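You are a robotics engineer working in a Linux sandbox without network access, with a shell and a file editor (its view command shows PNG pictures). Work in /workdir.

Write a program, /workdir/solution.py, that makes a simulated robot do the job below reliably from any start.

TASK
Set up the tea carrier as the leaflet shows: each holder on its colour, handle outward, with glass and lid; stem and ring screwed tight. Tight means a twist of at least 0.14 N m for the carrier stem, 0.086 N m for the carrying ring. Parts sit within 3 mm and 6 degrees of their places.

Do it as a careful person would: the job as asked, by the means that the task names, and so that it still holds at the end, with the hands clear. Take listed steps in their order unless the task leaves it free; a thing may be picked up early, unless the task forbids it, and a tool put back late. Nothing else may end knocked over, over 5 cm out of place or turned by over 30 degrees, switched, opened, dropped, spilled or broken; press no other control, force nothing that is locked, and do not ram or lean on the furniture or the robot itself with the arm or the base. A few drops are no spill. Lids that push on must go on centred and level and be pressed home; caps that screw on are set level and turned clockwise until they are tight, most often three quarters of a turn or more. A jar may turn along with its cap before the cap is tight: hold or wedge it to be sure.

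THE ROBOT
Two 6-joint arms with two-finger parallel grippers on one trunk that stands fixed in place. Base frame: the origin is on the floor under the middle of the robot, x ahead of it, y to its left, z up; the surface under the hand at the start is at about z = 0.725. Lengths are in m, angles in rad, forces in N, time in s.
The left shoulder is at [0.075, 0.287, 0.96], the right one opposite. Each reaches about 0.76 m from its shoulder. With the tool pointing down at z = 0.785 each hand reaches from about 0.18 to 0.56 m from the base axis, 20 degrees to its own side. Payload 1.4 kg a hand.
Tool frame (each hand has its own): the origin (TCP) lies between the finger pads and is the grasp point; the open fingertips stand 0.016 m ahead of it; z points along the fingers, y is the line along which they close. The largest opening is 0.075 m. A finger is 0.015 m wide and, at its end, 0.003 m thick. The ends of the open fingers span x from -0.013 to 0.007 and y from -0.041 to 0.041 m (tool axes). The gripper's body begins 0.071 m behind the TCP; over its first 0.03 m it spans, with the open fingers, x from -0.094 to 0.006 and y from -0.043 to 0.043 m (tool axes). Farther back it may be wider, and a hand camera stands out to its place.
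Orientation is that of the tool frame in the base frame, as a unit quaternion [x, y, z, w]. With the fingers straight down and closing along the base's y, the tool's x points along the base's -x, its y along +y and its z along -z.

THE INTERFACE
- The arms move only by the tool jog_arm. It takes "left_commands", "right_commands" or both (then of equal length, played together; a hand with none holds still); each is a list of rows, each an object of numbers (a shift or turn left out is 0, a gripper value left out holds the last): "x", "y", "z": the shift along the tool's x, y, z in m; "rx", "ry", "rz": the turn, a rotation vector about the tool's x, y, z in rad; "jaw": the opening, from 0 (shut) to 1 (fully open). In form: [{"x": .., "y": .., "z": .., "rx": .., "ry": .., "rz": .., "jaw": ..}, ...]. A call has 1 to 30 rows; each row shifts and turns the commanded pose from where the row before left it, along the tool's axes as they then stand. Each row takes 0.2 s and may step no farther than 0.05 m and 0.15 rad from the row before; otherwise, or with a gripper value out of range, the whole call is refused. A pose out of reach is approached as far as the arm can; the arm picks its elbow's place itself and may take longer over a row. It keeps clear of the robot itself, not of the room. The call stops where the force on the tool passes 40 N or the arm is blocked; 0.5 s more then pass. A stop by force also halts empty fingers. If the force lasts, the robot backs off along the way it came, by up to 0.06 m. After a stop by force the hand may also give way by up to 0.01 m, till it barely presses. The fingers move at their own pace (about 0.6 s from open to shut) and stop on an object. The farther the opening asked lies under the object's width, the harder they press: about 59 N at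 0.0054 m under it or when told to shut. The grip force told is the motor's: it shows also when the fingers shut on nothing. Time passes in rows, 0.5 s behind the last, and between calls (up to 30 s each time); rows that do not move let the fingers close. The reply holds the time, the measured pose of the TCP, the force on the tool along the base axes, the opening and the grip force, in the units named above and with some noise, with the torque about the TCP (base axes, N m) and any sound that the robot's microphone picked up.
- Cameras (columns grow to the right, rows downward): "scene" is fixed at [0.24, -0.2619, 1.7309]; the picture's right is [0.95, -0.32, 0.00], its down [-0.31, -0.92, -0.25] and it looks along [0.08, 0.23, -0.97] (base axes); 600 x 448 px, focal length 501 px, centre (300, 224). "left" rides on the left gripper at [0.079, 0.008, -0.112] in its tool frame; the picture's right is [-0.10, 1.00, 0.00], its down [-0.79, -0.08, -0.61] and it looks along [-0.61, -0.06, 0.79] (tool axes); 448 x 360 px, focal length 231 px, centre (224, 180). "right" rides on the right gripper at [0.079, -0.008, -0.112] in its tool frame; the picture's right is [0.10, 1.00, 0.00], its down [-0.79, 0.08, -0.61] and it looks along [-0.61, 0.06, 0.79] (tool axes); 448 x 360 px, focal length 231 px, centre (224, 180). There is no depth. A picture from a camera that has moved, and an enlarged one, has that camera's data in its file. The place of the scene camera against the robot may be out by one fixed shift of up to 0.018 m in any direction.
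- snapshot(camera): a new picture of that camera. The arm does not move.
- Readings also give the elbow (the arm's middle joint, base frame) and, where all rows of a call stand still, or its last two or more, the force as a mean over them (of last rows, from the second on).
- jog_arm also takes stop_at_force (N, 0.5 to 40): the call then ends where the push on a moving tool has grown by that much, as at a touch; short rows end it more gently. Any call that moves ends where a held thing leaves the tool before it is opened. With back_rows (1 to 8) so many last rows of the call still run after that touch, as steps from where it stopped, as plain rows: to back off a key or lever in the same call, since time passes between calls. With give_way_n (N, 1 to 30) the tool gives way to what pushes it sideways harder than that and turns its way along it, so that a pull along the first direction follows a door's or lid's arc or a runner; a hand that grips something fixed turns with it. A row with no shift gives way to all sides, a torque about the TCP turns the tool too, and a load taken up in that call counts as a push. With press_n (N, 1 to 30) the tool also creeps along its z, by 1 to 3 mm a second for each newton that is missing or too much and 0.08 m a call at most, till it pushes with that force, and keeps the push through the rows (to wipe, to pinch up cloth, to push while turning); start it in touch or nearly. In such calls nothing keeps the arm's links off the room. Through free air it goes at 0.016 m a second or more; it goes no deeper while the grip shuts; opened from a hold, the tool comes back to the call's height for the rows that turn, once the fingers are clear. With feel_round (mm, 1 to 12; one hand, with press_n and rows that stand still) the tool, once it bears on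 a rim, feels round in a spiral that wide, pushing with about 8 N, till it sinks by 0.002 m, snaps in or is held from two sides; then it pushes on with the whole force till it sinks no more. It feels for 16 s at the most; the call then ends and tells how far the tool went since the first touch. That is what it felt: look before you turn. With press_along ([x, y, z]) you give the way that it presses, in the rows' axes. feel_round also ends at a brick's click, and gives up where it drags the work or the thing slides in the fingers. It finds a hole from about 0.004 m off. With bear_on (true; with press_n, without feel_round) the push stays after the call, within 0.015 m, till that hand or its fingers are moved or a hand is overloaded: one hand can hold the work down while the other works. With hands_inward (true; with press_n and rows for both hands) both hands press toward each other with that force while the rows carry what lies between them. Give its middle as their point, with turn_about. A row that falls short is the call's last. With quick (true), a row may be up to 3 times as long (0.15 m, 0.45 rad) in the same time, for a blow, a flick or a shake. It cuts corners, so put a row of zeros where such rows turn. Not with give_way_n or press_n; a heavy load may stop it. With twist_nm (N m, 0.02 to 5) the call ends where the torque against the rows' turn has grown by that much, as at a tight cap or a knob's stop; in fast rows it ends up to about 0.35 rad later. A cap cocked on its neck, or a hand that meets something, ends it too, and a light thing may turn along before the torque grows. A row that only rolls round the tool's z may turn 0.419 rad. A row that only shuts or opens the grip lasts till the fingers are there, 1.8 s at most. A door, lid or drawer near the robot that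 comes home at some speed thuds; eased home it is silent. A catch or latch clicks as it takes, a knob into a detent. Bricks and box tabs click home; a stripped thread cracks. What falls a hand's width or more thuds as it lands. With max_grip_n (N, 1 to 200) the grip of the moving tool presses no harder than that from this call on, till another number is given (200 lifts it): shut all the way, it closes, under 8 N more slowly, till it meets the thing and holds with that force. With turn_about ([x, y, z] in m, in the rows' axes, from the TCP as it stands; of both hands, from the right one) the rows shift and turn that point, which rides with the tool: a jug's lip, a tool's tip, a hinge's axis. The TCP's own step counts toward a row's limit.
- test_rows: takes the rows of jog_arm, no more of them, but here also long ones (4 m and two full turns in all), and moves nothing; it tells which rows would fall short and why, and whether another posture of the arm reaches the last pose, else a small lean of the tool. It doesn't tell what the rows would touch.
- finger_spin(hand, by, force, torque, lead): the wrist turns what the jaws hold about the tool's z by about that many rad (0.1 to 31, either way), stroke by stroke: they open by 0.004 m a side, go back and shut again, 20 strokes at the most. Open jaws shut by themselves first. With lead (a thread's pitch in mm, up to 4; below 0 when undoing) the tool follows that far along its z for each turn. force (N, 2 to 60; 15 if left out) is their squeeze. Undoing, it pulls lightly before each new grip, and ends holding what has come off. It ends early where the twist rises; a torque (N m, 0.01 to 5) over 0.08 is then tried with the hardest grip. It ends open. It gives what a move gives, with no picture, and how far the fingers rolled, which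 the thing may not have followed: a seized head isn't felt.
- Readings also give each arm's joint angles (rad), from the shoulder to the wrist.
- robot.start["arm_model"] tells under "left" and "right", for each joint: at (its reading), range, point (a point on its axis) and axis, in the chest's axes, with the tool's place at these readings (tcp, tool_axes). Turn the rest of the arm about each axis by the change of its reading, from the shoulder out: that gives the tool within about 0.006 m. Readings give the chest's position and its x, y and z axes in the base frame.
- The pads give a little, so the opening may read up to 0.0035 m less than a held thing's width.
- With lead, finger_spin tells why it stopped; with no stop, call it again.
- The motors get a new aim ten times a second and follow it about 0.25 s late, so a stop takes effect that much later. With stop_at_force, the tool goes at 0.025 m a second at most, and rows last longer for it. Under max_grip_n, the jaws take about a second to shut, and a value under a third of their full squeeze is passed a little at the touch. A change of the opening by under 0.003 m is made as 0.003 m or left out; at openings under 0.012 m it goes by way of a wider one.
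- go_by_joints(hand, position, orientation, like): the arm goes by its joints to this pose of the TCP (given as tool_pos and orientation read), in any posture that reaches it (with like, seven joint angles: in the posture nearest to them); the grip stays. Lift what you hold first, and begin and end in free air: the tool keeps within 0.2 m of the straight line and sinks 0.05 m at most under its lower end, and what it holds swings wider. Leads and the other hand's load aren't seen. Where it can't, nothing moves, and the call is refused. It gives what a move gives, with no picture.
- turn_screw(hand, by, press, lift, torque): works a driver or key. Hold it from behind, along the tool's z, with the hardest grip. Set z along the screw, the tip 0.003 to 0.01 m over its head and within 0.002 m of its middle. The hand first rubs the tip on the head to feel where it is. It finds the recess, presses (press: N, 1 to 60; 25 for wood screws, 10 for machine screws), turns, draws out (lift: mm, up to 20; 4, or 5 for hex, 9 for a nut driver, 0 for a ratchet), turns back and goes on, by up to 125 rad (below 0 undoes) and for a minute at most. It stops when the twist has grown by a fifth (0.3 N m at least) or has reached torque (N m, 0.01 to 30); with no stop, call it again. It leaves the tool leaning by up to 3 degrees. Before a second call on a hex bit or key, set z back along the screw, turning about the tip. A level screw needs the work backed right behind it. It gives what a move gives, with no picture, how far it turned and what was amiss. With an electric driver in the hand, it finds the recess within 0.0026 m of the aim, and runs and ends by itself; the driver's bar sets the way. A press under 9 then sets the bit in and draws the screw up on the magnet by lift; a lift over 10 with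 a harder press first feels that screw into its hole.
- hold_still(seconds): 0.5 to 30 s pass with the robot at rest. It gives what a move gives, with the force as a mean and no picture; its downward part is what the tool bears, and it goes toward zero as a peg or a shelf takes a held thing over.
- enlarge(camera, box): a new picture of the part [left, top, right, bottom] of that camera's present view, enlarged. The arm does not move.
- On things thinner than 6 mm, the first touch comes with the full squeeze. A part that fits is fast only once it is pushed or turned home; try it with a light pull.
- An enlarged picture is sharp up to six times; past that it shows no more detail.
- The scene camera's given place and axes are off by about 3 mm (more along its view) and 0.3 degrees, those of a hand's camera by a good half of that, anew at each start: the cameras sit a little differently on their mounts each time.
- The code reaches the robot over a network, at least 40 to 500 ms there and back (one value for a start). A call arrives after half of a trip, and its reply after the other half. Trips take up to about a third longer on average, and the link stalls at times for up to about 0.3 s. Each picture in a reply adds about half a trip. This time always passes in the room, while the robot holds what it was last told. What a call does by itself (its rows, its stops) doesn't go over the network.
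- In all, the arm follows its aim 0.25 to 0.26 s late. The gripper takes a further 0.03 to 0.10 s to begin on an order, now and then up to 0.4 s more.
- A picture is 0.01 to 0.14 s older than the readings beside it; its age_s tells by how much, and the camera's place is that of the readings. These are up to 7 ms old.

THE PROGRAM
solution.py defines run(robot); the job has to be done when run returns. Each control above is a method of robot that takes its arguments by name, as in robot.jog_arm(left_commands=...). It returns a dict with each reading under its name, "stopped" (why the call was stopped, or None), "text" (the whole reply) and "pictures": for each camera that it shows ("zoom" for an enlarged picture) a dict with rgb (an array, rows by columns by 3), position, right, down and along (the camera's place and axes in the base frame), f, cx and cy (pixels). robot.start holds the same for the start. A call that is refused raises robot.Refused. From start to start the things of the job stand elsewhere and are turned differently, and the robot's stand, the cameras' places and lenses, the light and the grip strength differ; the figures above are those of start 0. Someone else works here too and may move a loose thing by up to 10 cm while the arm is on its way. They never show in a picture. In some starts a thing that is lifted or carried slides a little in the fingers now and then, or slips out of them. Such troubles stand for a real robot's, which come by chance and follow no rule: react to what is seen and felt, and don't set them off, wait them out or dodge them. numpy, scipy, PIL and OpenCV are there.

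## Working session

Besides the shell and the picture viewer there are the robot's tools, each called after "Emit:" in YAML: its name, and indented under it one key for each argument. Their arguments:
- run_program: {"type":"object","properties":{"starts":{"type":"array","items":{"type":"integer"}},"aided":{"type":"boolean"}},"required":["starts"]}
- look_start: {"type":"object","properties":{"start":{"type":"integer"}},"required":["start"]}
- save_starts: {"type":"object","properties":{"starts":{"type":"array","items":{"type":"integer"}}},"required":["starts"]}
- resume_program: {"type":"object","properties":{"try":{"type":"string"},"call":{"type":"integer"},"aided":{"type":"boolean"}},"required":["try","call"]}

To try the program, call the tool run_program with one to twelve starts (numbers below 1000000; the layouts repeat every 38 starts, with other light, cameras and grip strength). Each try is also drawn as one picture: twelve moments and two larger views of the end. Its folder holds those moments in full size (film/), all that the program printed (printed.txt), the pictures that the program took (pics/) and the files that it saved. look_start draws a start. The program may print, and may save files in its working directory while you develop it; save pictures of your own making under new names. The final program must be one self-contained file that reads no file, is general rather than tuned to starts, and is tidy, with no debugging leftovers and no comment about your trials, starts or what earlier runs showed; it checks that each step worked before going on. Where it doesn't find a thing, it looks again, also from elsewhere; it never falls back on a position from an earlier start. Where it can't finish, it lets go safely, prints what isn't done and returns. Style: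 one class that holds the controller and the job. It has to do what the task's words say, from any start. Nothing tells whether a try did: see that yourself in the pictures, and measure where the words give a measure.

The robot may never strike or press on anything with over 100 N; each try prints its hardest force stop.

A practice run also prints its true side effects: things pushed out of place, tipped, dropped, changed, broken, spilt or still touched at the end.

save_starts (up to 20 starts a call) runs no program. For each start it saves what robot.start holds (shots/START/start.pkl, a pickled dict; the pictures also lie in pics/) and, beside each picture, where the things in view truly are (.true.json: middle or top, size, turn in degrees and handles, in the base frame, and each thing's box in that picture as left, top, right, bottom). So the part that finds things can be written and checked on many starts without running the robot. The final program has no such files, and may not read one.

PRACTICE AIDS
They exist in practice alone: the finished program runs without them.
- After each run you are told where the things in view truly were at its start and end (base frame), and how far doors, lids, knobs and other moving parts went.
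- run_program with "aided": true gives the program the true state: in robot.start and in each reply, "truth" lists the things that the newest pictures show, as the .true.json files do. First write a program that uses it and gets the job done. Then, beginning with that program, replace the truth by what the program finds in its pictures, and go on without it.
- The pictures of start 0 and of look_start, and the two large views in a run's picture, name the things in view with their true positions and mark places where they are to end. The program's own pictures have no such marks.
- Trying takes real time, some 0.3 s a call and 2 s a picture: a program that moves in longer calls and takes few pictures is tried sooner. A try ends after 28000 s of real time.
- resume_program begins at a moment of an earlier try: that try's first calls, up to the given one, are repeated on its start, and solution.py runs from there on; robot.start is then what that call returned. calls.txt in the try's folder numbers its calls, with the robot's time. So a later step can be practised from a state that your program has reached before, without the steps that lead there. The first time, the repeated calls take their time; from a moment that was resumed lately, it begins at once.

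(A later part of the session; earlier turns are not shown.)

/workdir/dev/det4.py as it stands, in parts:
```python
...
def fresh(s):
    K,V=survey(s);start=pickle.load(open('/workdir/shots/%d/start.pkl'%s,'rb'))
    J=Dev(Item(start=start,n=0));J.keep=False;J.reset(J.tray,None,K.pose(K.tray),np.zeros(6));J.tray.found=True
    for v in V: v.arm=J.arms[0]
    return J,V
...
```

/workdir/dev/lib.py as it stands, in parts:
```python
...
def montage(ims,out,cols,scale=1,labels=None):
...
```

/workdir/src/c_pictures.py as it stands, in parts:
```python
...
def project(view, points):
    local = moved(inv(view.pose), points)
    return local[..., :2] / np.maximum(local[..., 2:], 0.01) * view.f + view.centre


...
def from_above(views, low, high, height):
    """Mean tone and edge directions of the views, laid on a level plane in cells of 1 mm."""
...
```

```bash
cd /workdir; cat src/e_filter.py src/f_moving.py
```

```text
# ---------------------------------------------------------------- the job

def spreads(across, height, lean, yaw):
    """Standard deviations of a pose, from mm and degrees."""
    return np.array([across * MM, across * MM, height * MM, lean * DEGREE, lean * DEGREE, yaw * DEGREE])


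# Spread of each joint's error: offset, give per N m, half its play, and what varies with posture.
JOINT_ERRORS = DEGREE * np.array([[1.5, 1.5, 1.5, 3.0, 3.0, 3.0], [0.0, 0.1, 0.15, 0.6, 0.6, 0.3],
                                  [0.15, 0.03, 0.03, 0.05, 0.1, 0.1], [0.04, 0.05, 0.07, 0.08, 0.08, 0.08]])
WIDEST = 0.075
ROUGH, FINE = (8, 6, 4, 3, 2, 1.5, 1, 1), (3, 2, 1.5, 1, 1)
SIGHT = np.array([-np.sin(0.28), 0, np.cos(0.28)])


class TeaCarrierJob:
    def __init__(self, robot):
        self.robot = robot
        self.state, self.covariance = np.zeros(0), np.zeros((0, 0))
        self.arms = [self.add_arm(name) for name in SHOULDERS]
        self.note(robot.start)
        for arm in self.arms:
            picture = robot.start["pictures"][arm.name]
            arm.lens = Item(f=picture["f"], centre=np.array([picture["cx"], picture["cy"]]),
                            size=np.array(np.shape(picture["rgb"])[1::-1]))
            arm.camera = self.add_frame(arm, inv(arm.reading) @ camera_pose(picture), spreads(1.5, 1.5, 0.2, 0.2))
        self.things = []
        self.tray, self.leaflet, self.bowl = map(self.add_thing, ("tray", "leaflet", "bowl"))
        self.holders = [self.add_thing("holder", colour) for colour in COLOURS]
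        self.cover, *self.lids = map(self.add_thing, ["cover"] + ["lid"] * 5)
        self.stem, self.block, *self.glasses, self.ring = map(self.add_thing, ["stem", "block"] + ["glass"] * 5 + ["ring"])

    # ------------------------------------------------------------ estimate

    def add_unknowns(self, spread):
        self.state = np.r_[self.state, 0 * spread]
        self.covariance = block_diag(self.covariance, np.diag(spread ** 2))
        return slice(len(self.state) - len(spread), len(self.state))

    def add_frame(self, parent, pose, spread, **more):
        return Item(parent=parent, pose=pose, slot=self.add_unknowns(spread), joints=None, **more)

    def add_arm(self, name):
        return Item(name=name, parent=self.add_frame(None, shift(SHOULDERS[name]), spreads(4, 4, 0.3, 0.1)),
                    slot=self.add_unknowns(JOINT_ERRORS.ravel()), joints=None, play=np.zeros(6), held=None, parked=False)

    def add_thing(self, kind, colour=None):
        self.things.append(self.add_frame(None, np.eye(4), np.zeros(6), kind=kind, colour=colour, found=False,
                                          fitted=False, support=0.0, name=colour + " holder" if colour else kind))
        return self.things[-1]

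    def known(self):
        return [thing for thing in self.things if thing.found]

    def reset(self, frame, parent, pose, spread):
        """Starts afresh on a frame's pose, which is given relative to the parent."""
        frame.parent, frame.pose = parent, pose
        self.state[frame.slot] = self.covariance[frame.slot] = self.covariance[:, frame.slot] = 0
        self.loosen(frame, spread)

    def loosen(self, frame, spread):
        self.covariance[frame.slot, frame.slot] += np.diag(spread ** 2)

    @staticmethod
    def error_terms(arm, joints):
        return np.hstack([np.eye(6), np.diag(gravity_torques(joints)), np.diag(arm.play), np.eye(6)])

    def locate(self, frame):
        """A frame's pose in the room, and how its twist depends on the unknowns. An arm's frame is its tool."""
        if frame is None:
            return np.eye(4), np.zeros((6, len(self.state)))
        above, slope = self.locate(frame.parent)
        if frame.joints is not None:
            chain = above @ links(frame.joints + frame.terms @ self.state[frame.slot])
            slope[:, frame.slot] = joint_twists(chain) @ frame.terms
            return chain[-1], slope
        pose, axes = above @ nudged(frame.pose, self.state[frame.slot]), above[:3, :3]
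        slope[:, frame.slot] = np.block([[axes, np.cross(pose[:3, 3], axes.T).T], [0 * axes, axes]])
        return pose, slope

    def pose(self, frame, within=None):
        return inv(self.locate(within)[0]) @ self.locate(frame)[0]

    def slope_between(self, frame, other):
        """How the frame's shift and turn against the other depend on the unknowns."""
        pose, slope = self.locate(frame)
        slope -= self.locate(other)[1]
        slope[:3] += np.cross(slope[3:].T, pose[:3, 3]).T
        return slope

    def suggest(self, frame, other, pose, spread):
        """Corrects the estimate by word that the frame, as judged from the other, has this pose in the room."""
        slope = self.slope_between(frame, other)
        link = self.covariance @ slope.T
        gain = link @ inv(slope @ link + np.diag(spread ** 2))
        self.state += gain @ change_between(self.pose(frame), pose)
        self.covariance -= gain @ link.T

    def note(self, reply):
        """Takes in the readings of a reply."""
        self.reply = reply
        for arm in self.arms:
            arm.reading = shift(reply[arm.name + "_tool_pos"])
            arm.reading[:3, :3] = Rotation.from_quat(reply[arm.name + "_orientation"]).as_matrix()
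            arm.opening = reply[arm.name + "_opening"]
            joints = joints_for(inv(arm.parent.pose) @ arm.reading)
            step = joints - (joints if arm.joints is None else arm.joints)
            arm.play = np.clip(arm.play + step / [0.002, 0.01, 0.01, 0.01, 0.01, 0.01], -1, 1)
            arm.joints, arm.terms = joints, self.error_terms(arm, joints)
            kept, varying = np.exp(-norm(step) / 0.3), np.arange(arm.slot.stop - 6, arm.slot.stop)
            self.state[varying] *= kept
            self.covariance[varying] *= kept
            self.covariance[:, varying] *= kept
            self.covariance[varying, varying] += (1 - kept ** 2) * JOINT_ERRORS[-1] ** 2

    # ------------------------------------------------------------ seeing

    def picture(self, arm, middle=None, zoom=1.0):
        """A view from the arm's camera, enlarged round the pixel middle."""
        if zoom < 1.1:
            return self.make_view(arm, self.robot.snapshot(camera=arm.name)["pictures"][arm.name])
        half = arm.lens.size / zoom / 2
        middle = np.clip(middle, half, arm.lens.size - half)
        reply = self.robot.enlarge(camera=arm.name, box=np.r_[middle - half, middle + half].tolist())
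        return self.make_view(arm, reply["pictures"]["zoom"])

    def make_view(self, arm, picture):
        tone = cv2.GaussianBlur(np.sqrt(np.asarray(picture["rgb"], np.float32) / 255), (0, 0), 0.7)
        view = Item(arm=arm, tone=tone, f=picture["f"], centre=np.array([picture["cx"], picture["cy"]]) - 0.5,
                    pose=self.pose(arm.camera, arm), free=np.zeros(tone.shape[:2], np.uint8))
        view.free[3:-3, 3:-3] = 1
        for hull in gripper_hulls(arm.opening):
            margins = np.vstack([hull + 1.5 * MM * side for side in np.r_[np.eye(3), -np.eye(3)]])
            cv2.fillConvexPoly(view.free, cv2.convexHull(project(view, margins).astype(np.int32)), 0)
        view.edges = edge_directions(tone, 0.008) * view.free[..., None]
        view.pose = self.pose(arm.camera)
        return view

    def trace(self, view, thing):
        """The thing's edge points and tangents that the view should show, in the thing's frame."""
        pose, eye = self.pose(thing), view.pose[:3, 3]
        spacing = max(1.2 * MM, 3 * norm(pose[:3, 3] - eye) / view.f)
        parts = [outline(body, moved(inv(pose), eye), spacing) for body in SHAPES[thing.kind]]
        points, tangents = (np.vstack(part) for part in zip(*parts))
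        shown = sample(view.free, project(view, moved(pose, points))) > 0
        for other in self.known():
            into = inv(self.pose(other))
            local, local_eye = moved(into @ pose, points), moved(into, eye)
            for body in SHAPES.get(other.kind, ()):
                if not body.clear and shown.any() and may_hide(body, local[shown], local_eye):
                    shown[shown] = ~hidden_by(body, local[shown], local_eye)
        return Item(thing=thing, points=points[shown], tangents=tangents[shown])

    def lay_over(self, view, trace):
        """Puts a trace where the present estimate has it in the picture."""
        trace.pose = self.pose(trace.thing)
        trace.slope = self.slope_between(trace.thing, view.arm.camera)
        trace.range = norm(trace.pose[:3, 3] - view.pose[:3, 3])
        trace.pixels = project(view, moved(trace.pose, trace.points))
        along = project(view, moved(trace.pose, trace.points + 0.1 * MM * trace.tangents)) - trace.pixels
        trace.normals = unit(along)[:, ::-1] * [-1, 1]

    def weigh(self, view, trace, offset, spread):
        """What the picture's edges tell about a trace's pose: information, pull, and the noise of the whole."""
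        found, weight = nearest_edges(view, trace.pixels + offset, trace.normals, spread)
        trace.support = np.mean(weight * np.exp(-0.5 * found ** 2))
        weight = weight / np.hypot(1, found / spread) / (0.7 + spread)
        points = moved(trace.pose, trace.points)
        local = moved(inv(view.pose), points)
        gradient = np.c_[trace.normals, -(trace.normals * local[:, :2]).sum(1) / local[:, 2]] * view.f / local[:, 2:]
        gradient = gradient @ view.pose[:3, :3].T
        rows = np.c_[gradient, np.cross(points - trace.pose[:3, 3], gradient)] * weight[:, None]
        size = points.std(0).max() + MM
        depth = (trace.pose[:3, 3] - view.pose[:3, 3]) * 0.1 * MM / size
        noise = np.diag(np.repeat([0.1 * MM, 0.15 * MM / size], 3) ** 2)
        noise[:3, :3] += np.outer(depth, depth)
        return rows.T @ rows, rows.T @ ((found + trace.normals @ offset) * weight), noise

    def match(self, view, things, rounds=FINE):
        """Corrects the estimate by a view. Each thing's support tells how well the picture shows it."""
        before = self.state.copy()
        for thing in things:
            thing.support = 0.0
        traces = [trace for trace in (self.trace(view, thing) for thing in things) if len(trace.points) >= 15]
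        for count, spread in enumerate(rounds):
            if not traces:
                break
            facts = []
            for trace in traces:
                self.lay_over(view, trace)
                offset = np.zeros(2)
                if count == 0:
                    doubt = np.sqrt(np.trace(trace.slope[:3] @ self.covariance @ trace.slope[:3].T) / 2)
                    offset = best_offset(view, trace.pixels, trace.normals, doubt * view.f / trace.range + 0.5)[0]
                facts.append(self.weigh(view, trace, offset, spread))
            slope = np.vstack([trace.slope for trace in traces])
            informations, pulls, noises = zip(*facts)
            information, link = block_diag(*informations), self.covariance @ slope.T
            gain = link @ inv(np.eye(len(slope)) + information @ (slope @ link + block_diag(*noises)))
            self.state = before + gain @ (np.concatenate(pulls) + information @ slope @ (self.state - before))
            view.pose = self.pose(view.arm.camera)
        seen = [trace for trace in traces if trace.support > LEAST_SUPPORT[trace.thing.kind]]
        if len(seen) < len(traces):
            self.state = before
            view.pose = self.pose(view.arm.camera)
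            worst = min(traces, key=lambda trace: trace.support / LEAST_SUPPORT[trace.thing.kind])
            return self.match(view, [trace.thing for trace in traces if trace is not worst], rounds)
        if seen:
            covariance = self.covariance - gain @ information @ link.T
            self.covariance = (covariance + covariance.T) / 2
        for trace in seen:
            trace.thing.support = trace.support
        return seen

    # ------------------------------------------------------------ moving

    def true_joints(self, arm, tool=None):
        """The arm's true joint angles, now or for tool poses."""
        if tool is None:
            return arm.joints + arm.terms @ self.state[arm.slot]
        return joints_for(inv(self.pose(arm.parent)) @ tool)

    def tool_at(self, arm, joints):
        return self.pose(arm.parent) @ links(joints)[..., -1, :, :]

    def limits(self, arm):
        offsets = self.state[arm.slot][:6]
        return np.maximum(JOINT_LOW + offsets, JOINT_LOW - [1, 1, 0.1, 1, 1, 1]) + 0.035, JOINT_HIGH + offsets - 0.035

    def slack(self, arm, joints):
        """How far the joints are within their limits."""
        low, high = self.limits(arm)
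        return np.minimum(joints - low, high - joints).min(-1)

    def obstacles(self, *but):
        """The solids of all known things that no hand holds."""
        left_out = [id(thing) for thing in but + tuple(arm.held for arm in self.arms)]
        return [Item(pose=pose @ solid.pose, half=solid.half) for thing in self.known() if id(thing) not in left_out
                for pose in [self.pose(thing)] for solid in SOLIDS[thing.kind]]

    def clearance(self, arm, joints, opening, obstacles, load=None):
        """Least gap between the arm, with its load, and the table or the obstacles, for each row of joints."""
        chain = self.pose(arm.parent) @ links(joints)
        balls = gripper_balls(opening)
        if load is not None:
            points = moved(self.pose(load, arm), surface_points(SOLIDS[load.kind]))
            balls = np.vstack([balls, np.c_[points, np.zeros(len(points))]])
        points = moved(chain[:, -1], balls[:, :3])
        gaps = np.minimum(distance_to(obstacles + STAND, points), points[..., 2] - TABLE) - balls[:, 3]
        forearm = np.linspace(chain[:, 2, :3, 3], chain[:, 3, :3, 3], 7, axis=1)
        return np.minimum(gaps.min(1), distance_to(obstacles, forearm).min(1) - 0.045)

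    def jog(self, arm, path, opening=None, still=1, **options):
        """Takes the arm through rows of true joint angles. Returns why it stopped, if it did."""
        aims = []
        for joints in path:
            read = joints - arm.terms @ self.state[arm.slot]
            aims.append(arm.parent.pose @ links(joints - self.error_terms(arm, read) @ self.state[arm.slot])[-1])
        rows = []
        for start, end in zip([arm.reading] + aims, aims):
            step = change_between(np.eye(4), inv(start) @ end)
            count = int(max(norm(step[:3]) / 0.048, norm(step[3:]) / 0.145)) + 1
            rows += [dict(zip(("x", "y", "z", "rx", "ry", "rz"), (step / count).tolist())) for _ in range(count)]
        rows += [{"x": 0.0} for _ in range(still)]
        if opening is not None:
            rows[0]["jaw"] = float(np.clip(opening / WIDEST, 0, 1))
        for first in range(0, len(rows), 30):
            self.note(self.robot.jog_arm(**{arm.name + "_commands": rows[first:first + 30]}, **options))
            if self.reply["stopped"]:
                break
        return self.reply["stopped"]

    def line(self, arm, goal, step=0.015):
        """Joint rows along the straight line from where the tool is to the goal."""
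        start = self.pose(arm)
        change = change_between(start, goal)
        count = int(max(norm(change[:3]) / step, norm(change[3:]) / 0.1)) + 1
        return self.true_joints(arm, np.array([nudged(start, change * (k + 1) / count) for k in range(count)]))

    def through(self, arm, stations):
        """Joint rows that pass the stations, evenly and with short steps of the tool."""
        rows = []
        for start, end in zip(stations, stations[1:]):
            tools = self.tool_at(arm, np.linspace(start, end, 5))
            length = norm(np.diff(tools[:, :3, 3], axis=0), axis=1).sum()
            rows += list(np.linspace(start, end, int(max(length / 0.025, abs(end - start).max() / 0.11)) + 2)[1:])
        return np.array(rows)

    def route(self, arm, goal):
        """The best of several ways to the goal's joint angles: up, across and down."""
        start, obstacles = self.true_joints(arm), self.obstacles()
        ends = np.array([start, goal])
        tools = self.tool_at(arm, ends)
        lowest = TABLE + self.clearance_below(arm, tools)
        inward = -heading(ends[:, 0])
        ways = [[start, goal]] if lowest.min() > TABLE + 0.1 or norm(np.diff(tools[:, :3, 3], axis=0)[0, :2]) < 0.04 else []
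        for back, height in product((0, 0.06, 0.14), (0.1, 0.13, 0.2, 0.25)):
            raised = shift(np.outer(np.maximum(TABLE + height - lowest, 0), UP)) @ tools
            first, last = np.clip(self.true_joints(arm, raised), *self.limits(arm))
            drawn = np.clip(self.true_joints(arm, shift(back * inward) @ raised), *self.limits(arm))
            ways.append([start, first, *drawn[:2 * (back > 0)], last, goal])
        least = min(self.clearance(arm, ends, arm.opening, obstacles, arm.held).min() - 3 * MM, 0.02)
        best = None
        for way in ways:
            rows = self.through(arm, way)
            finer = np.vstack([rows, (rows[1:] + rows[:-1]) / 2])
            gaps = self.clearance(arm, finer, arm.opening, obstacles, arm.held)
            cost = (np.maximum(0.025 - gaps, 0) ** 2).sum() * 1e4 + 1e3 * max(least - gaps.min(), 0) + 0.02 * len(rows)
            if best is None or cost < best.cost:
                best = Item(cost=cost, rows=rows, gap=gaps.min())
            if gaps.min() > max(least, 0.012):
                break
        if best.gap < min(least, 3 * MM):
            raise RuntimeError("no free way for the %s arm" % arm.name)
        return best.rows

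    def clearance_below(self, arm, tools):
        """Height over the table of the lowest point of the gripper and its load."""
        points = gripper_balls(arm.opening)
        lowest = (moved(tools, points[:, :3])[..., 2] - points[:, 3]).min(-1)
        if arm.held:
            load = moved(self.pose(arm.held, arm), surface_points(SOLIDS[arm.held.kind]))
            lowest = np.minimum(lowest, moved(tools, load)[..., 2].min(-1))
        return lowest - TABLE

    def travel(self, arm, goal):
        """Goes to the goal's joint angles, once the other arm is out of the way."""
        for other in self.arms:
            if other is not arm:
                self.park(other)
        arm.parked = False
        if self.jog(arm, self.route(arm, goal)):
            raise RuntimeError("the %s arm was stopped on its way: %s" % (arm.name, self.reply["stopped"]))

    def park(self, arm):
        if not arm.parked:
            outward = np.sign(SHOULDERS[arm.name][1]) * 0.9
            rest = shift(SHOULDERS[arm.name] + 0.25 * heading(outward) + 0.06 * UP) @ pointing(outward, 0)
            self.jog(arm, self.route(arm, self.true_joints(arm, rest)), still=0)
            arm.parked = True

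    def vantages(self, arm, point, distances, lowest=0.1):
        """Postures from which the camera sees the point past the fingers, with the view's slant and length."""
        toward = bearing(point - SHOULDERS[arm.name])
        yaw, tilt, distance = np.array(list(product(toward + np.linspace(-1.8, 1.8, 13), np.arange(-0.45, 1, 0.15), distances))).T
        tools = pointing(yaw, tilt)
        sight = tools[:, :3, :3] @ SIGHT
        tools = shift(point - distance[:, None] * sight) @ tools @ shift(-arm.camera.pose[:3, 3])
        joints = self.true_joints(arm, tools)
        keep = (self.slack(arm, joints) > 0.05) & (self.clearance_below(arm, tools) > lowest)
        if keep.any():
            keep[keep] = self.clearance(arm, joints[keep], arm.opening, self.obstacles(), arm.held) > 0.025
        return Item(joints=joints[keep], tools=tools[keep], sight=sight[keep], slant=np.arccos(-sight[keep, 2]), distance=distance[keep])

    def look_at(self, arm, point, breadth):
        """A view, from where the arm is, that shows about that breadth round the point."""
        whole = Item(pose=self.pose(arm.camera), f=arm.lens.f, centre=arm.lens.centre)
        pixels = project(whole, point + breadth / 2 * np.r_[np.eye(3), -np.eye(3)])
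        zoom = min((arm.lens.size / np.ptp(pixels, axis=0)).min(), 6)
        return self.picture(arm, (pixels.min(0) + pixels.max(0)) / 2, zoom)
```

```bash
cd /workdir; cat src/g_survey.py src/z_end.py dev/wrap.py dev/build.py solution.py dev/mv.py dev/sv.py dev/det4.py
```

```text
    # ------------------------------------------------------------ finding things

    def overview(self, arm, point):
        """A view from high above of the table round the point."""
        options = self.vantages(arm, point, (0.33, 0.38, 0.43, 0.5), lowest=0.22)
        cost = options.slant + 0.3 * abs(options.joints[:, 5]) + 3 * options.distance + 99 * (options.tools[:, 0, 3] > 0.5)
        if not len(cost) or cost.min() > 99:
            return None
        self.travel(arm, options.joints[cost.argmin()])
        whole = Item(pose=self.pose(arm.camera), f=arm.lens.f, centre=arm.lens.centre)
        return self.picture(arm, project(whole, point), 2)

    def find_tray(self, arm):
        """Finds the tray by its red, green and blue sockets, and corrects the arm's estimate on it."""
        spots = [(0.4, 0), (0.28, 0), (0.52, 0), (0.4, -0.2), (0.4, 0.2), (0.25, -0.2), (0.25, 0.2)]
        for x, y in ([self.pose(self.tray)[:2, 3]] if self.tray.found else []) + spots:
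            view = self.overview(arm, np.array([x, y, TABLE]))
            pose = view and tray_by_colour(view)
            if pose is None:
                continue
            saved = self.state.copy(), self.covariance.copy()
            if not self.tray.found:
                self.reset(self.tray, None, pose, spreads(30, 0.2, 0.1, 10))
            self.suggest(self.tray, arm.camera, pose, spreads(4, 20, 10, 4))
            view.pose = self.pose(arm.camera)
            if self.match(view, [self.tray], ROUGH):
                self.tray.found = True
                return
            self.state, self.covariance = saved
        raise RuntimeError("the tray was not found")

    def calibrate(self, arm):
        """Looks at the tray from postures as different as can be."""
        visited, good = [self.true_joints(arm)], 0
        while good < 7:
            if len(visited) > 14:
                raise RuntimeError("the %s camera does not show the tray" % arm.name)
            middle = self.pose(self.tray)[:3, 3]
            options = self.vantages(arm, middle, (0.3, 0.34, 0.4), lowest=0.21)
            apart = norm((options.joints[:, None] - visited) * [2, 1, 1, 1, 2, 0.6], axis=2).min(1)
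            apart -= 2 * np.maximum(apart - 0.4 - 0.4 * good, 0) + 9 * (options.tools[:, 0, 3] > 0.5) + 9 * (options.slant > 0.8)
            visited.append(options.joints[apart.argmax()])
            self.travel(arm, visited[-1])
            good += len(self.match(self.look_at(arm, middle, 0.25), [self.tray], ROUGH))

    def evidence(self, views, part):
        """How well the views show the part's outline at about its estimated place."""
        total, count = 0.0, 30
        for view in views:
            if abs(project(view, self.pose(part)[:3, 3]) - np.array(view.free.shape[::-1]) / 2).max() < 350:
                trace = self.trace(view, part)
                if len(trace.points) >= 15:
                    self.lay_over(view, trace)
                    total += len(trace.points) * best_offset(view, trace.pixels, trace.normals, MM * view.f / trace.range)[1]
                    count += len(trace.points)
        return total / count

    def recognise(self, views, parts, low, high):
        """Looks for the parts in the views, between two corners on the table, where no other thing stands."""
        levels = {height: from_above(views, low, high, height * MM) for kind in {part.kind for part in parts}
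                  for height in {circle[1] for circle in LOOKS[kind].circles}}
        for part in parts:
            part.found = False
        for part in parts:
            look = LOOKS[part.kind]
            radius, height, paint = look.coat
            coat = cv2.filter2D(painted(levels[height][0], paint or part.colour), -1, circle_kernel(radius)[0])
            score = sum(circle_score(levels[z][1], r) for r, z in look.circles) / len(look.circles) * np.minimum(0.2 + 1.3 * coat, 1)
            taken = distance_to(self.obstacles(), level_grid(low, high, 4 * MM, 5 * MM)) < 0.012
            score[cv2.resize(taken.astype(np.uint8), None, fx=4, fy=4)[:score.shape[0], :score.shape[1]] > 0] = 0
            best = Item(merit=0.0)
            for cell in peaks(score, 4, 12):
                if score[cell[::-1]] > max(0.25, 0.7 * score.max()):
                    yaw = brass_bearing(levels[height][0], cell, 33 if part.colour else 27) if part.kind in ("holder", "ring") else 0.0
                    pose = shift(np.r_[low + MM * np.array(cell), TABLE]) @ spin(2, yaw) @ RESTING.get(part.kind, np.eye(4))
                    self.reset(part, None, pose, np.zeros(6))
                    part.found = True
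                    merit = (2 * self.evidence(views, part) + score[cell[::-1]]) / 3
                    self.say(part.name, cell, score[cell[::-1]], merit) #DEV
                    if merit > best.merit:
                        best = Item(merit=merit, pose=pose)
            part.found, part.merit = best.merit > LEAST_MERIT[part.kind], best.merit
            if part.found:
                self.reset(part, None, best.pose, spreads(3, 0.3, 0.3, 4) + spreads(0, 2, 4, 0) * (part.kind in RESTING))


def run(robot):
    TeaCarrierJob(robot).run()
"""Development wrapper: logs, overlays, checkpoints."""
import sys,pickle,time,os,traceback
sys.path[:0]=['/workdir']
import tea
from tea import *
np.set_printoptions(precision=2,suppress=True,linewidth=200)
class Counter:
    def __init__(s,robot,n=0): s.robot=robot;s.n=n;s.start=robot.start;s.Refused=robot.Refused
    def __getattr__(s,name):
        f=getattr(s.robot,name)
        def call(**k):
            r=f(**k);s.n+=1;return r
        return call
def overlay(J,view,things,k=2):
    im=cv2.resize(view.rgb,None,fx=k,fy=k,interpolation=cv2.INTER_CUBIC)
    for th in things:
        tr=J.trace(view,th)
        if len(tr.points):
            for u in (project(view,moved(J.pose(th),tr.points))+.5)*k-.5:
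                cv2.circle(im,tuple((u*16).round().astype(int)),12,(0,255,255) if th.support else (255,0,255),-1,cv2.LINE_AA,4)
    return im
def brief(T): return '%s %s'%(np.round((T[:3,3])*1000,1),np.round(np.degrees(Rotation.from_matrix(T[:3,:3]).as_rotvec()),1))
class Dev(TeaCarrierJob):
    depth=0;n=0;keep=True
    def say(s,*a):
        with open('log.txt','a') as f: print('%d t%.0f'%(s.robot.n,s.reply['t']),*a,file=f)
    def make_view(s,arm,picture):
        v=super().make_view(arm,picture);v.rgb=np.asarray(picture['rgb']);v.picture={k:x for k,x in picture.items()};v.call=s.robot.n
        if s.keep:
            os.makedirs('views',exist_ok=True);pic=dict(v.picture);pic['rgb']=cv2.imencode('.png',v.rgb)[1]
            d=s.frozen();d['covariance']=d['covariance'].astype(np.float32)
            pickle.dump((d,s.arms.index(arm) if 0 else arm.name,pic),open('views/%04d.pkl'%v.call,'wb'))
        return v
    def frozen(s):
        d={k:v for k,v in s.__dict__.items() if k not in('robot','views')};d['reply']={k:v for k,v in s.reply.items() if k not in('pictures','truth','arm_model')};return d
    def match(s,view,things,*a,**k):
        if s.depth: return super().match(view,things,*a,**k)
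        pre=[s.pose(t,view.arm.camera) for t in things];s.depth=1
        try: seen=super().match(view,things,*a,**k)
        finally: s.depth=0
        s.say('match',view.call,' '.join('%s:%.2f %s'%(t.kind,t.support,np.round(view.pose[:3,:3]@(s.pose(t,view.arm.camera)-p)[:3,3]*1000,1)) for t,p in zip(things,pre)))
        if s.keep:
            os.makedirs('over',exist_ok=True);im=overlay(s,view,things);cv2.imwrite('over/%04d.jpg'%view.call,im[...,::-1],[1,85])
        return seen
    def checkpoint(s,name):
        d=s.frozen();d['calls']=s.robot.n;pickle.dump(d,open('cp_%s.pkl'%name,'wb'));s.say('CHECKPOINT',name)
    @classmethod
    def thaw(cls,d,robot=None):
        if isinstance(d,str): d=pickle.load(open(d,'rb'))
        J=cls.__new__(cls);J.__dict__.update(d);J.covariance=J.covariance.astype(float)
        J.robot=Counter(robot,d['calls']) if robot else Item(n=0)
        if robot and 'left_tool_pos' in robot.start: J.note(robot.start)
        if not robot: J.keep=False;J.say=lambda *a:print(*a)
        return J
def load_view(path,cls=Dev):
    d,name,pic=pickle.load(open(path,'rb'));J=cls.thaw(d);pic['rgb']=cv2.imdecode(pic['rgb'],1)
    return J,J.make_view([a for a in J.arms if a.name==name][0],pic)
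import glob
open('/workdir/tea.py','w').write(''.join(open(f).read() for f in sorted(glob.glob('/workdir/src/*.py'))))
import sys
sys.path.insert(0,'/workdir/dev')
from wrap import *
def run(robot):
    J=Dev(Counter(robot));t0=time.time()
    robot.jog_arm(left_commands=[{'jaw':0.0}],right_commands=[{'jaw':0.0}]);J.robot.n+=1
    J.note(J.robot.jog_arm(left_commands=[{'z':-0.03}],right_commands=[{'z':-0.03}]))
    views=[]
    for arm in J.arms:
        J.find_tray(arm);J.calibrate(arm)
        J.say(arm.name,np.degrees(J.state[arm.slot][:6]),brief(J.pose(J.tray)))
        side=np.sign(SHOULDERS[arm.name][1])
        for k,y in enumerate((0.1,0.3,0.5)):
            for x in (0.22,0.39,0.56,0.73)[::1-2*(k%2)]:
                v=J.overview(arm,np.array([x,side*(y-0.015),TABLE]))
                J.say('overview',x,y,v is not None and brief(J.pose(arm)))
                if v: views.append(v.call)
    J.survey_calls=views;J.checkpoint('survey');print(time.time()-t0,J.robot.n,brief(J.pose(J.tray)))
import sys,glob,os
sys.path.insert(0,'/workdir/dev')
from wrap import *
from lib import montage
run=glob.glob('/workdir/runs/%s*'%sys.argv[1])[0];cols=int(sys.argv[2]);scale=float(sys.argv[3]);ims=[];lab=[]
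for a in sys.argv[4:]:
    raw=a.startswith('r');a=a.lstrip('r');lo,hi=(a.split('-')*2)[:2]
    for n in range(int(lo),int(hi)+1):
        f='%s/over/%04d.jpg'%(run,n);g='%s/views/%04d.pkl'%(run,n)
        if os.path.exists(f) and not raw: ims.append(cv2.imread(f)[...,::-1])
        elif os.path.exists(g): ims.append(cv2.resize(cv2.imdecode(pickle.load(open(g,'rb'))[2]['rgb'],1),None,fx=2,fy=2,interpolation=cv2.INTER_CUBIC))
        else: continue
        lab.append(n)
montage(ims,'/workdir/dev/m.png',cols,scale/2,lab)
import sys,glob,json
sys.path.insert(0,'/workdir/dev')
from wrap import *
from lib import montage
RUNS={int(r.split('start')[1]):r for r in glob.glob('/workdir/runs/01[01]_*')}
def survey(s):
    J=Dev.thaw(RUNS[s]+'/cp_survey.pkl');T=J.pose(J.tray);V=[]
    for c in J.survey_calls:
        K,v=load_view(RUNS[s]+'/views/%04d.pkl'%c);v.pose=T@inv(K.pose(K.tray))@v.pose;V.append(v)
    return J,V
def truth(s,J):
    T={}
    for c in ('scene','left','right'):
        for t in json.load(open(f'/workdir/shots/{s}/pics/000_{c}.true.json'))['things']: T[(t['name'],tuple(t['centre']))]=t
    tr=[t for t in T.values() if t['name']=='tea carrier'][0]
    G=J.pose(J.tray)@inv(shift(tr['centre'][:2]+[TABLE])@spin(2,np.radians(tr['yaw']-90)));out=[]
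    for t in T.values():
        k=t['name'].split()[-1]
        if k=='carrier': continue
        out.append((k,t['name'].split()[0],G@shift(t['centre'][:2]+[TABLE])@spin(2,np.radians(t['yaw']))@shift((-.0087*(k=='holder'),0,0))))
    return out
def mosaic(V,h,cell=.0015):
    g=level_grid((.1,-.6),(.9,.5),cell,h);S=0;W=1e-6
    for v in V:
        px=project(v,g);w=sample(v.free,px)[...,None].astype(np.float32);S=S+w*sample(v.tone,px);W=W+w
    return ((S/W)**2*255).clip(0,255),W[...,0]
if __name__=='__main__':
    ims=[]
    for s in sorted(RUNS):
        J,V=survey(s)
        print(s,[ (J.state[a.parent.slot]*[1e3,1e3,1e3,57,57,57]).round(1) for a in J.arms],[np.degrees(J.state[a.slot][:6]).round(1) for a in J.arms])
        ims.append(mosaic(V,0.005)[0][::-1])
    montage(ims,'/workdir/dev/m.png',5,.7,sorted(RUNS))
from sv import *
import io,contextlib
low,high=np.array([.1,-.6]),np.array([.86,.5])
def fresh(s):
    K,V=survey(s);start=pickle.load(open('/workdir/shots/%d/start.pkl'%s,'rb'))
    J=Dev(Item(start=start,n=0));J.keep=False;J.reset(J.tray,None,K.pose(K.tray),np.zeros(6));J.tray.found=True
    for v in V: v.arm=J.arms[0]
    return J,V
if __name__=='__main__':
  ims=[]
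  for s in sorted(RUNS):
    J,V=fresh(s);T=truth(s,J);t0=time.time();log=[];J.say=lambda *a:log.append(a)
    tone=from_above(V,low,high,0)[0];f=leaflet_foot(tone,low,J.pose(J.tray)[:3,3]);J.reset(J.leaflet,None,f,np.zeros(6));J.leaflet.found=True
    parts=[t for t in J.things if t.kind in LOOKS];J.recognise(V,parts,low,high);o=[]
    im=np.ascontiguousarray((tone**2*255).astype(np.uint8));px=lambda p:tuple(((p[:2]-low)/MM).astype(int).tolist())
    cv2.line(im,px(moved(f,np.array([0,.21,0]))),px(moved(f,np.array([0,-.21,0]))),(255,0,255),3)
    for p in parts:
        P=J.pose(p);d=[norm(t[2][:2,3]-P[:2,3]) for t in T];i=np.argmin(d)
        others=[a[3] for a in log if a[0]==p.name and not any(norm(low+np.array(a[1])*MM-(J.pose(q)@inv(RESTING.get(q.kind,np.eye(4))))[:2,3])<.004 for q in parts if q.found and q.name==p.name)]
        o.append('%s%.2f/%.2f%s'%(p.name[:3],p.merit,max(others+[0]),'' if d[i]<.007 and T[i][0]==p.kind else '?')+('(%.0f)'%np.degrees(wrap(bearing(P[:3,0])-bearing(T[i][2][:3,0]))) if p.colour else ''))
        if p.found:
            for u in moved(P,surface_points(SOLIDS[p.kind])): cv2.circle(im,px(u),2,{'glass':(0,255,255),'lid':(255,0,0)}.get(p.kind,(0,0,255)),-1)
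    print(s,round(time.time()-t0),' '.join(o));ims.append(im[::-1][100:-50])
  montage(ims,'/workdir/dev/m.png',5,.45,sorted(RUNS))
```

View /workdir/start0/pics/000_scene.png

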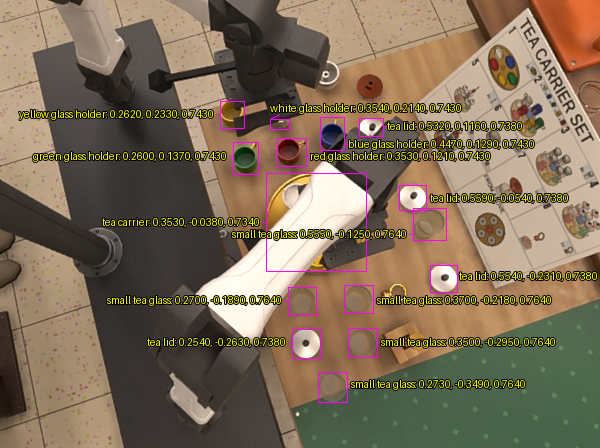

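```bash
cd /workdir; python dev/build.py; cd dev; time python det4.py; ls ../runs; du -sh ../runs; df -h /workdir | tail -1
```

```text
0 10 bow0.88/0.00? red0.84/0.00(1) yel0.85/0.00(1) gre0.83/0.00(1) blu0.82/0.00(5) whi0.81/0.00(2) cov0.61/0.38? lid0.87/0.00 lid0.85/0.00 lid0.83/0.00 lid0.76/0.00 lid0.67/0.00 ste0.60/0.22? gla0.65/0.00 gla0.60/0.00 gla0.60/0.00 gla0.59/0.00 gla0.58/0.00 rin0.58/0.00?
1 10 bow0.88/0.00? red0.79/0.00(8) yel0.75/0.00(58) gre0.84/0.00(3) blu0.80/0.00(19) whi0.78/0.00(4) cov0.79/0.00? lid0.86/0.00 lid0.85/0.00 lid0.84/0.00 lid0.84/0.00 lid0.84/0.00 ste0.47/0.14? gla0.59/0.00 gla0.55/0.00 gla0.55/0.00 gla0.53/0.00 gla0.51/0.00 rin0.44/0.00?
2 10 bow0.68/0.00? red0.66/0.00(6) yel0.69/0.00?(-46) gre0.69/0.00(-1) blu0.69/0.00(-0) whi0.72/0.00(-2) cov0.56/0.45? lid0.86/0.00 lid0.81/0.00 lid0.77/0.00 lid0.75/0.00 lid0.69/0.00 ste0.28/0.28? gla0.63/0.43 gla0.60/0.43 gla0.60/0.43 gla0.59/0.43 gla0.51/0.43 rin0.76/0.00?
7 10 bow0.89/0.00? red0.84/0.00(2) yel0.76/0.00(4) gre0.79/0.00(7) blu0.82/0.00(7) whi0.80/0.00(3) cov0.78/0.00? lid0.90/0.00 lid0.88/0.00 lid0.88/0.00 lid0.84/0.00 lid0.78/0.00 ste0.26/0.26? gla0.62/0.00 gla0.61/0.00 gla0.60/0.00 gla0.60/0.00 gla0.60/0.00 rin0.71/0.00?
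9 10 bow0.84/0.00? red0.81/0.00(3) yel0.77/0.00(180) gre0.81/0.00(4) blu0.82/0.00(6) whi0.84/0.00(-1) cov0.79/0.00? lid0.83/0.56 lid0.76/0.56 lid0.74/0.56 lid0.74/0.56 lid0.65/0.56 ste0.24/0.24? gla0.64/0.00 gla0.62/0.00 gla0.62/0.00 gla0.57/0.00 gla0.56/0.00 rin0.52/0.00?
11 10 bow0.86/0.00? red0.77/0.00(2) yel0.79/0.46(6) gre0.75/0.00(3) blu0.84/0.00(6) whi0.76/0.00(11) cov0.75/0.00? lid0.85/0.49 lid0.82/0.49 lid0.74/0.49 lid0.70/0.49 lid0.62/0.49? ste0.58/0.15? gla0.64/0.42 gla0.57/0.42 gla0.57/0.42 gla0.54/0.42 gla0.45/0.42 rin0.29/0.29?
12 10 bow0.87/0.00 red0.83/0.00(4) yel0.49/0.33(6) gre0.62/0.00?(-20) blu0.82/0.00(3) whi0.78/0.00(5) cov0.75/0.00? lid0.90/0.00 lid0.89/0.00 lid0.89/0.00 lid0.87/0.00 lid0.87/0.00 ste0.56/0.23? gla0.64/0.00 gla0.64/0.00 gla0.63/0.00 gla0.61/0.00 gla0.59/0.00 rin0.68/0.00?
13 10 bow0.89/0.00? red0.81/0.00(-5) yel0.83/0.00(5) gre0.81/0.00(7) blu0.84/0.00(3) whi0.83/0.00(7) cov0.75/0.00? lid0.88/0.59 lid0.87/0.59 lid0.86/0.59 lid0.82/0.59 lid0.82/0.59 ste0.39/0.17? gla0.66/0.00 gla0.65/0.00 gla0.63/0.00 gla0.61/0.00 gla0.58/0.00 rin0.56/0.00?
14 10 bow0.90/0.00? red0.77/0.00(-157) yel0.79/0.00(122) gre0.83/0.00(-3) blu0.82/0.00(9) whi0.80/0.46(11) cov0.78/0.00? lid0.86/0.00 lid0.85/0.00 lid0.84/0.00 lid0.84/0.00 lid0.84/0.00 ste0.23/0.23? gla0.70/0.00 gla0.67/0.00 gla0.65/0.00 gla0.65/0.00 gla0.61/0.00 rin0.41/0.25?
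19 10 bow0.87/0.00? red0.84/0.00(4) yel0.75/0.00(154) gre0.84/0.00(2) blu0.87/0.00(2) whi0.80/0.00(-5) cov0.73/0.00? lid0.82/0.54 lid0.82/0.54 lid0.80/0.54 lid0.74/0.54 lid0.66/0.54 ste0.21/0.21? gla0.70/0.00 gla0.67/0.00 gla0.65/0.00 gla0.64/0.00 gla0.63/0.00 rin0.66/0.00?
002_start1
003_start2
004_start2
005_start9
006_start10
007_start9
008_start10
009_start10
010_start0
011_start1
011_start11
011_start12
011_start13
011_start14
011_start19
011_start2
011_start7
011_start9
419M	../runs
/dev/vda        252G  1.9G   80G   3% /
real	1m42.735s
user	1m46.335s
sys	0m1.384s
```

```bash
cd /workdir/dev; cat > det5.py <<'E'
from det4 import *
ims=[];lab=[]
for s in (2,7,9,14,19):
    J,V=fresh(s)
    for h in (0.036,0.11):
        tone=from_above(V,low,high,h)[0]
        ims.append((tone**2*255).astype(np.uint8)[::-1][100:-50]);lab.append('%d h%d'%(s,h*1000))
montage(ims[::2]+ims[1::2],'/workdir/dev/m.png',5,.42,lab[::2]+lab[1::2])
E
python det5.py
```

```text
(no output)
```

View /workdir/dev/m.png

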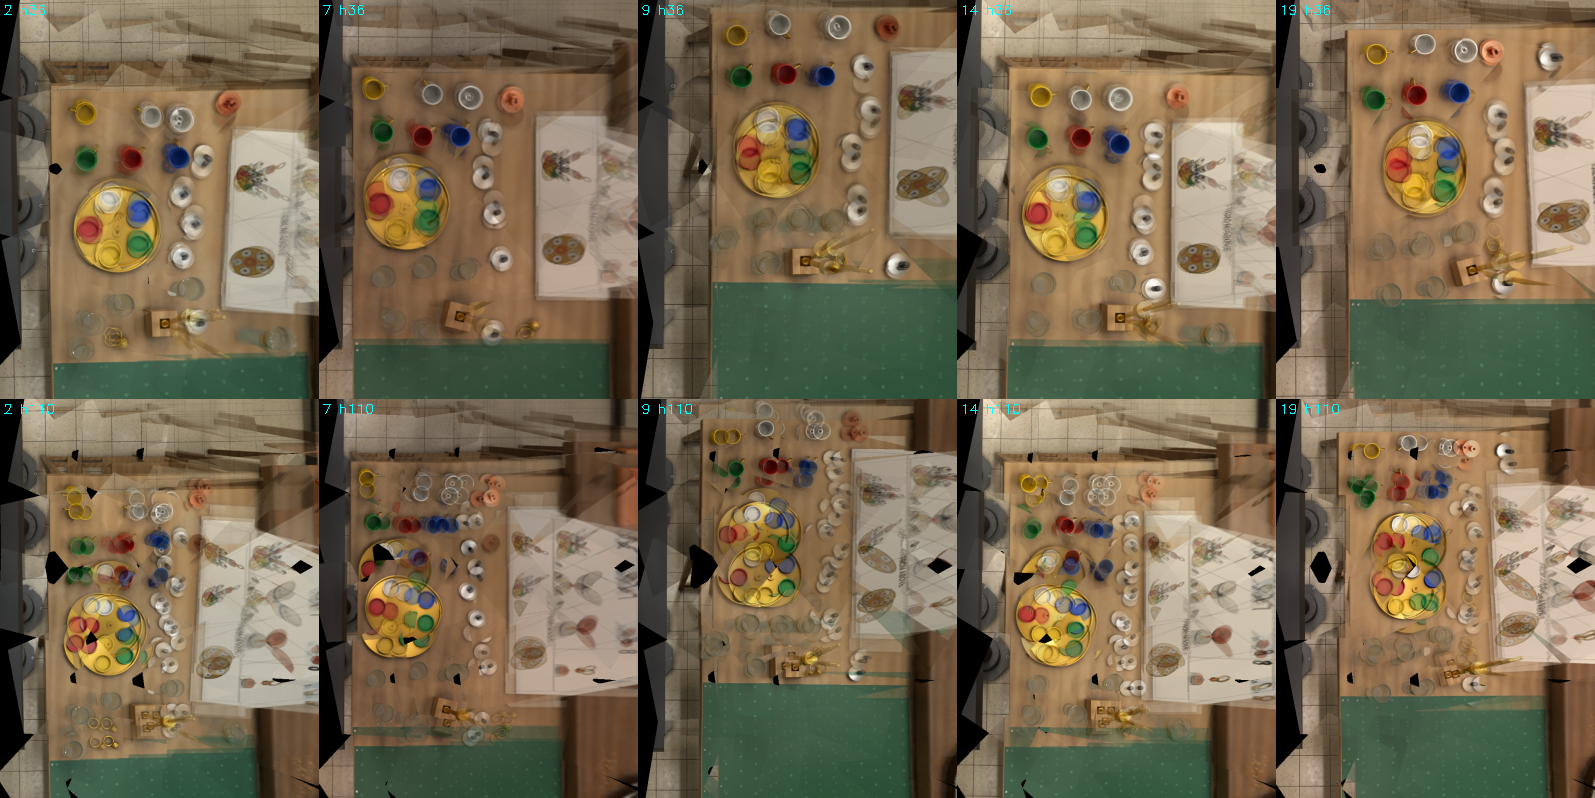

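```bash
cd /workdir/dev; cat > det5.py <<'E'
from det4 import *
ims=[];lab=[]
for s,c in ((2,(165,322)),(7,(460-319,317)),(9,(806-638,260)),(19,(1472-1276,270))):
    J,V=fresh(s)
    p=np.array([.1+c[0]/.42*MM,.5-(100+c[1]/.42)*MM])
    for h in (0.038,0.07,0.108,.12):
        tone=from_above(V,p-.06,p+.06,h)[0]
        ims.append((tone**2*255).astype(np.uint8)[::-1][:120,:120]);lab.append('%d h%d'%(s,h*1000))
    k=0
    for v in V:
        u=project(v,np.r_[p,TABLE+.08])
        if abs(u-[224,180]).max()<190 and k<4: ims.append(cv2.resize(v.rgb[:,44:404],(120,120),interpolation=cv2.INTER_AREA));lab.append('');k+=1
    while k<4: ims.append(np.zeros((120,120,3),np.uint8));lab.append('');k+=1
montage(ims,'/workdir/dev/m.png',8,1.6,lab)
E
python det5.py
```

```text
(no output)
```

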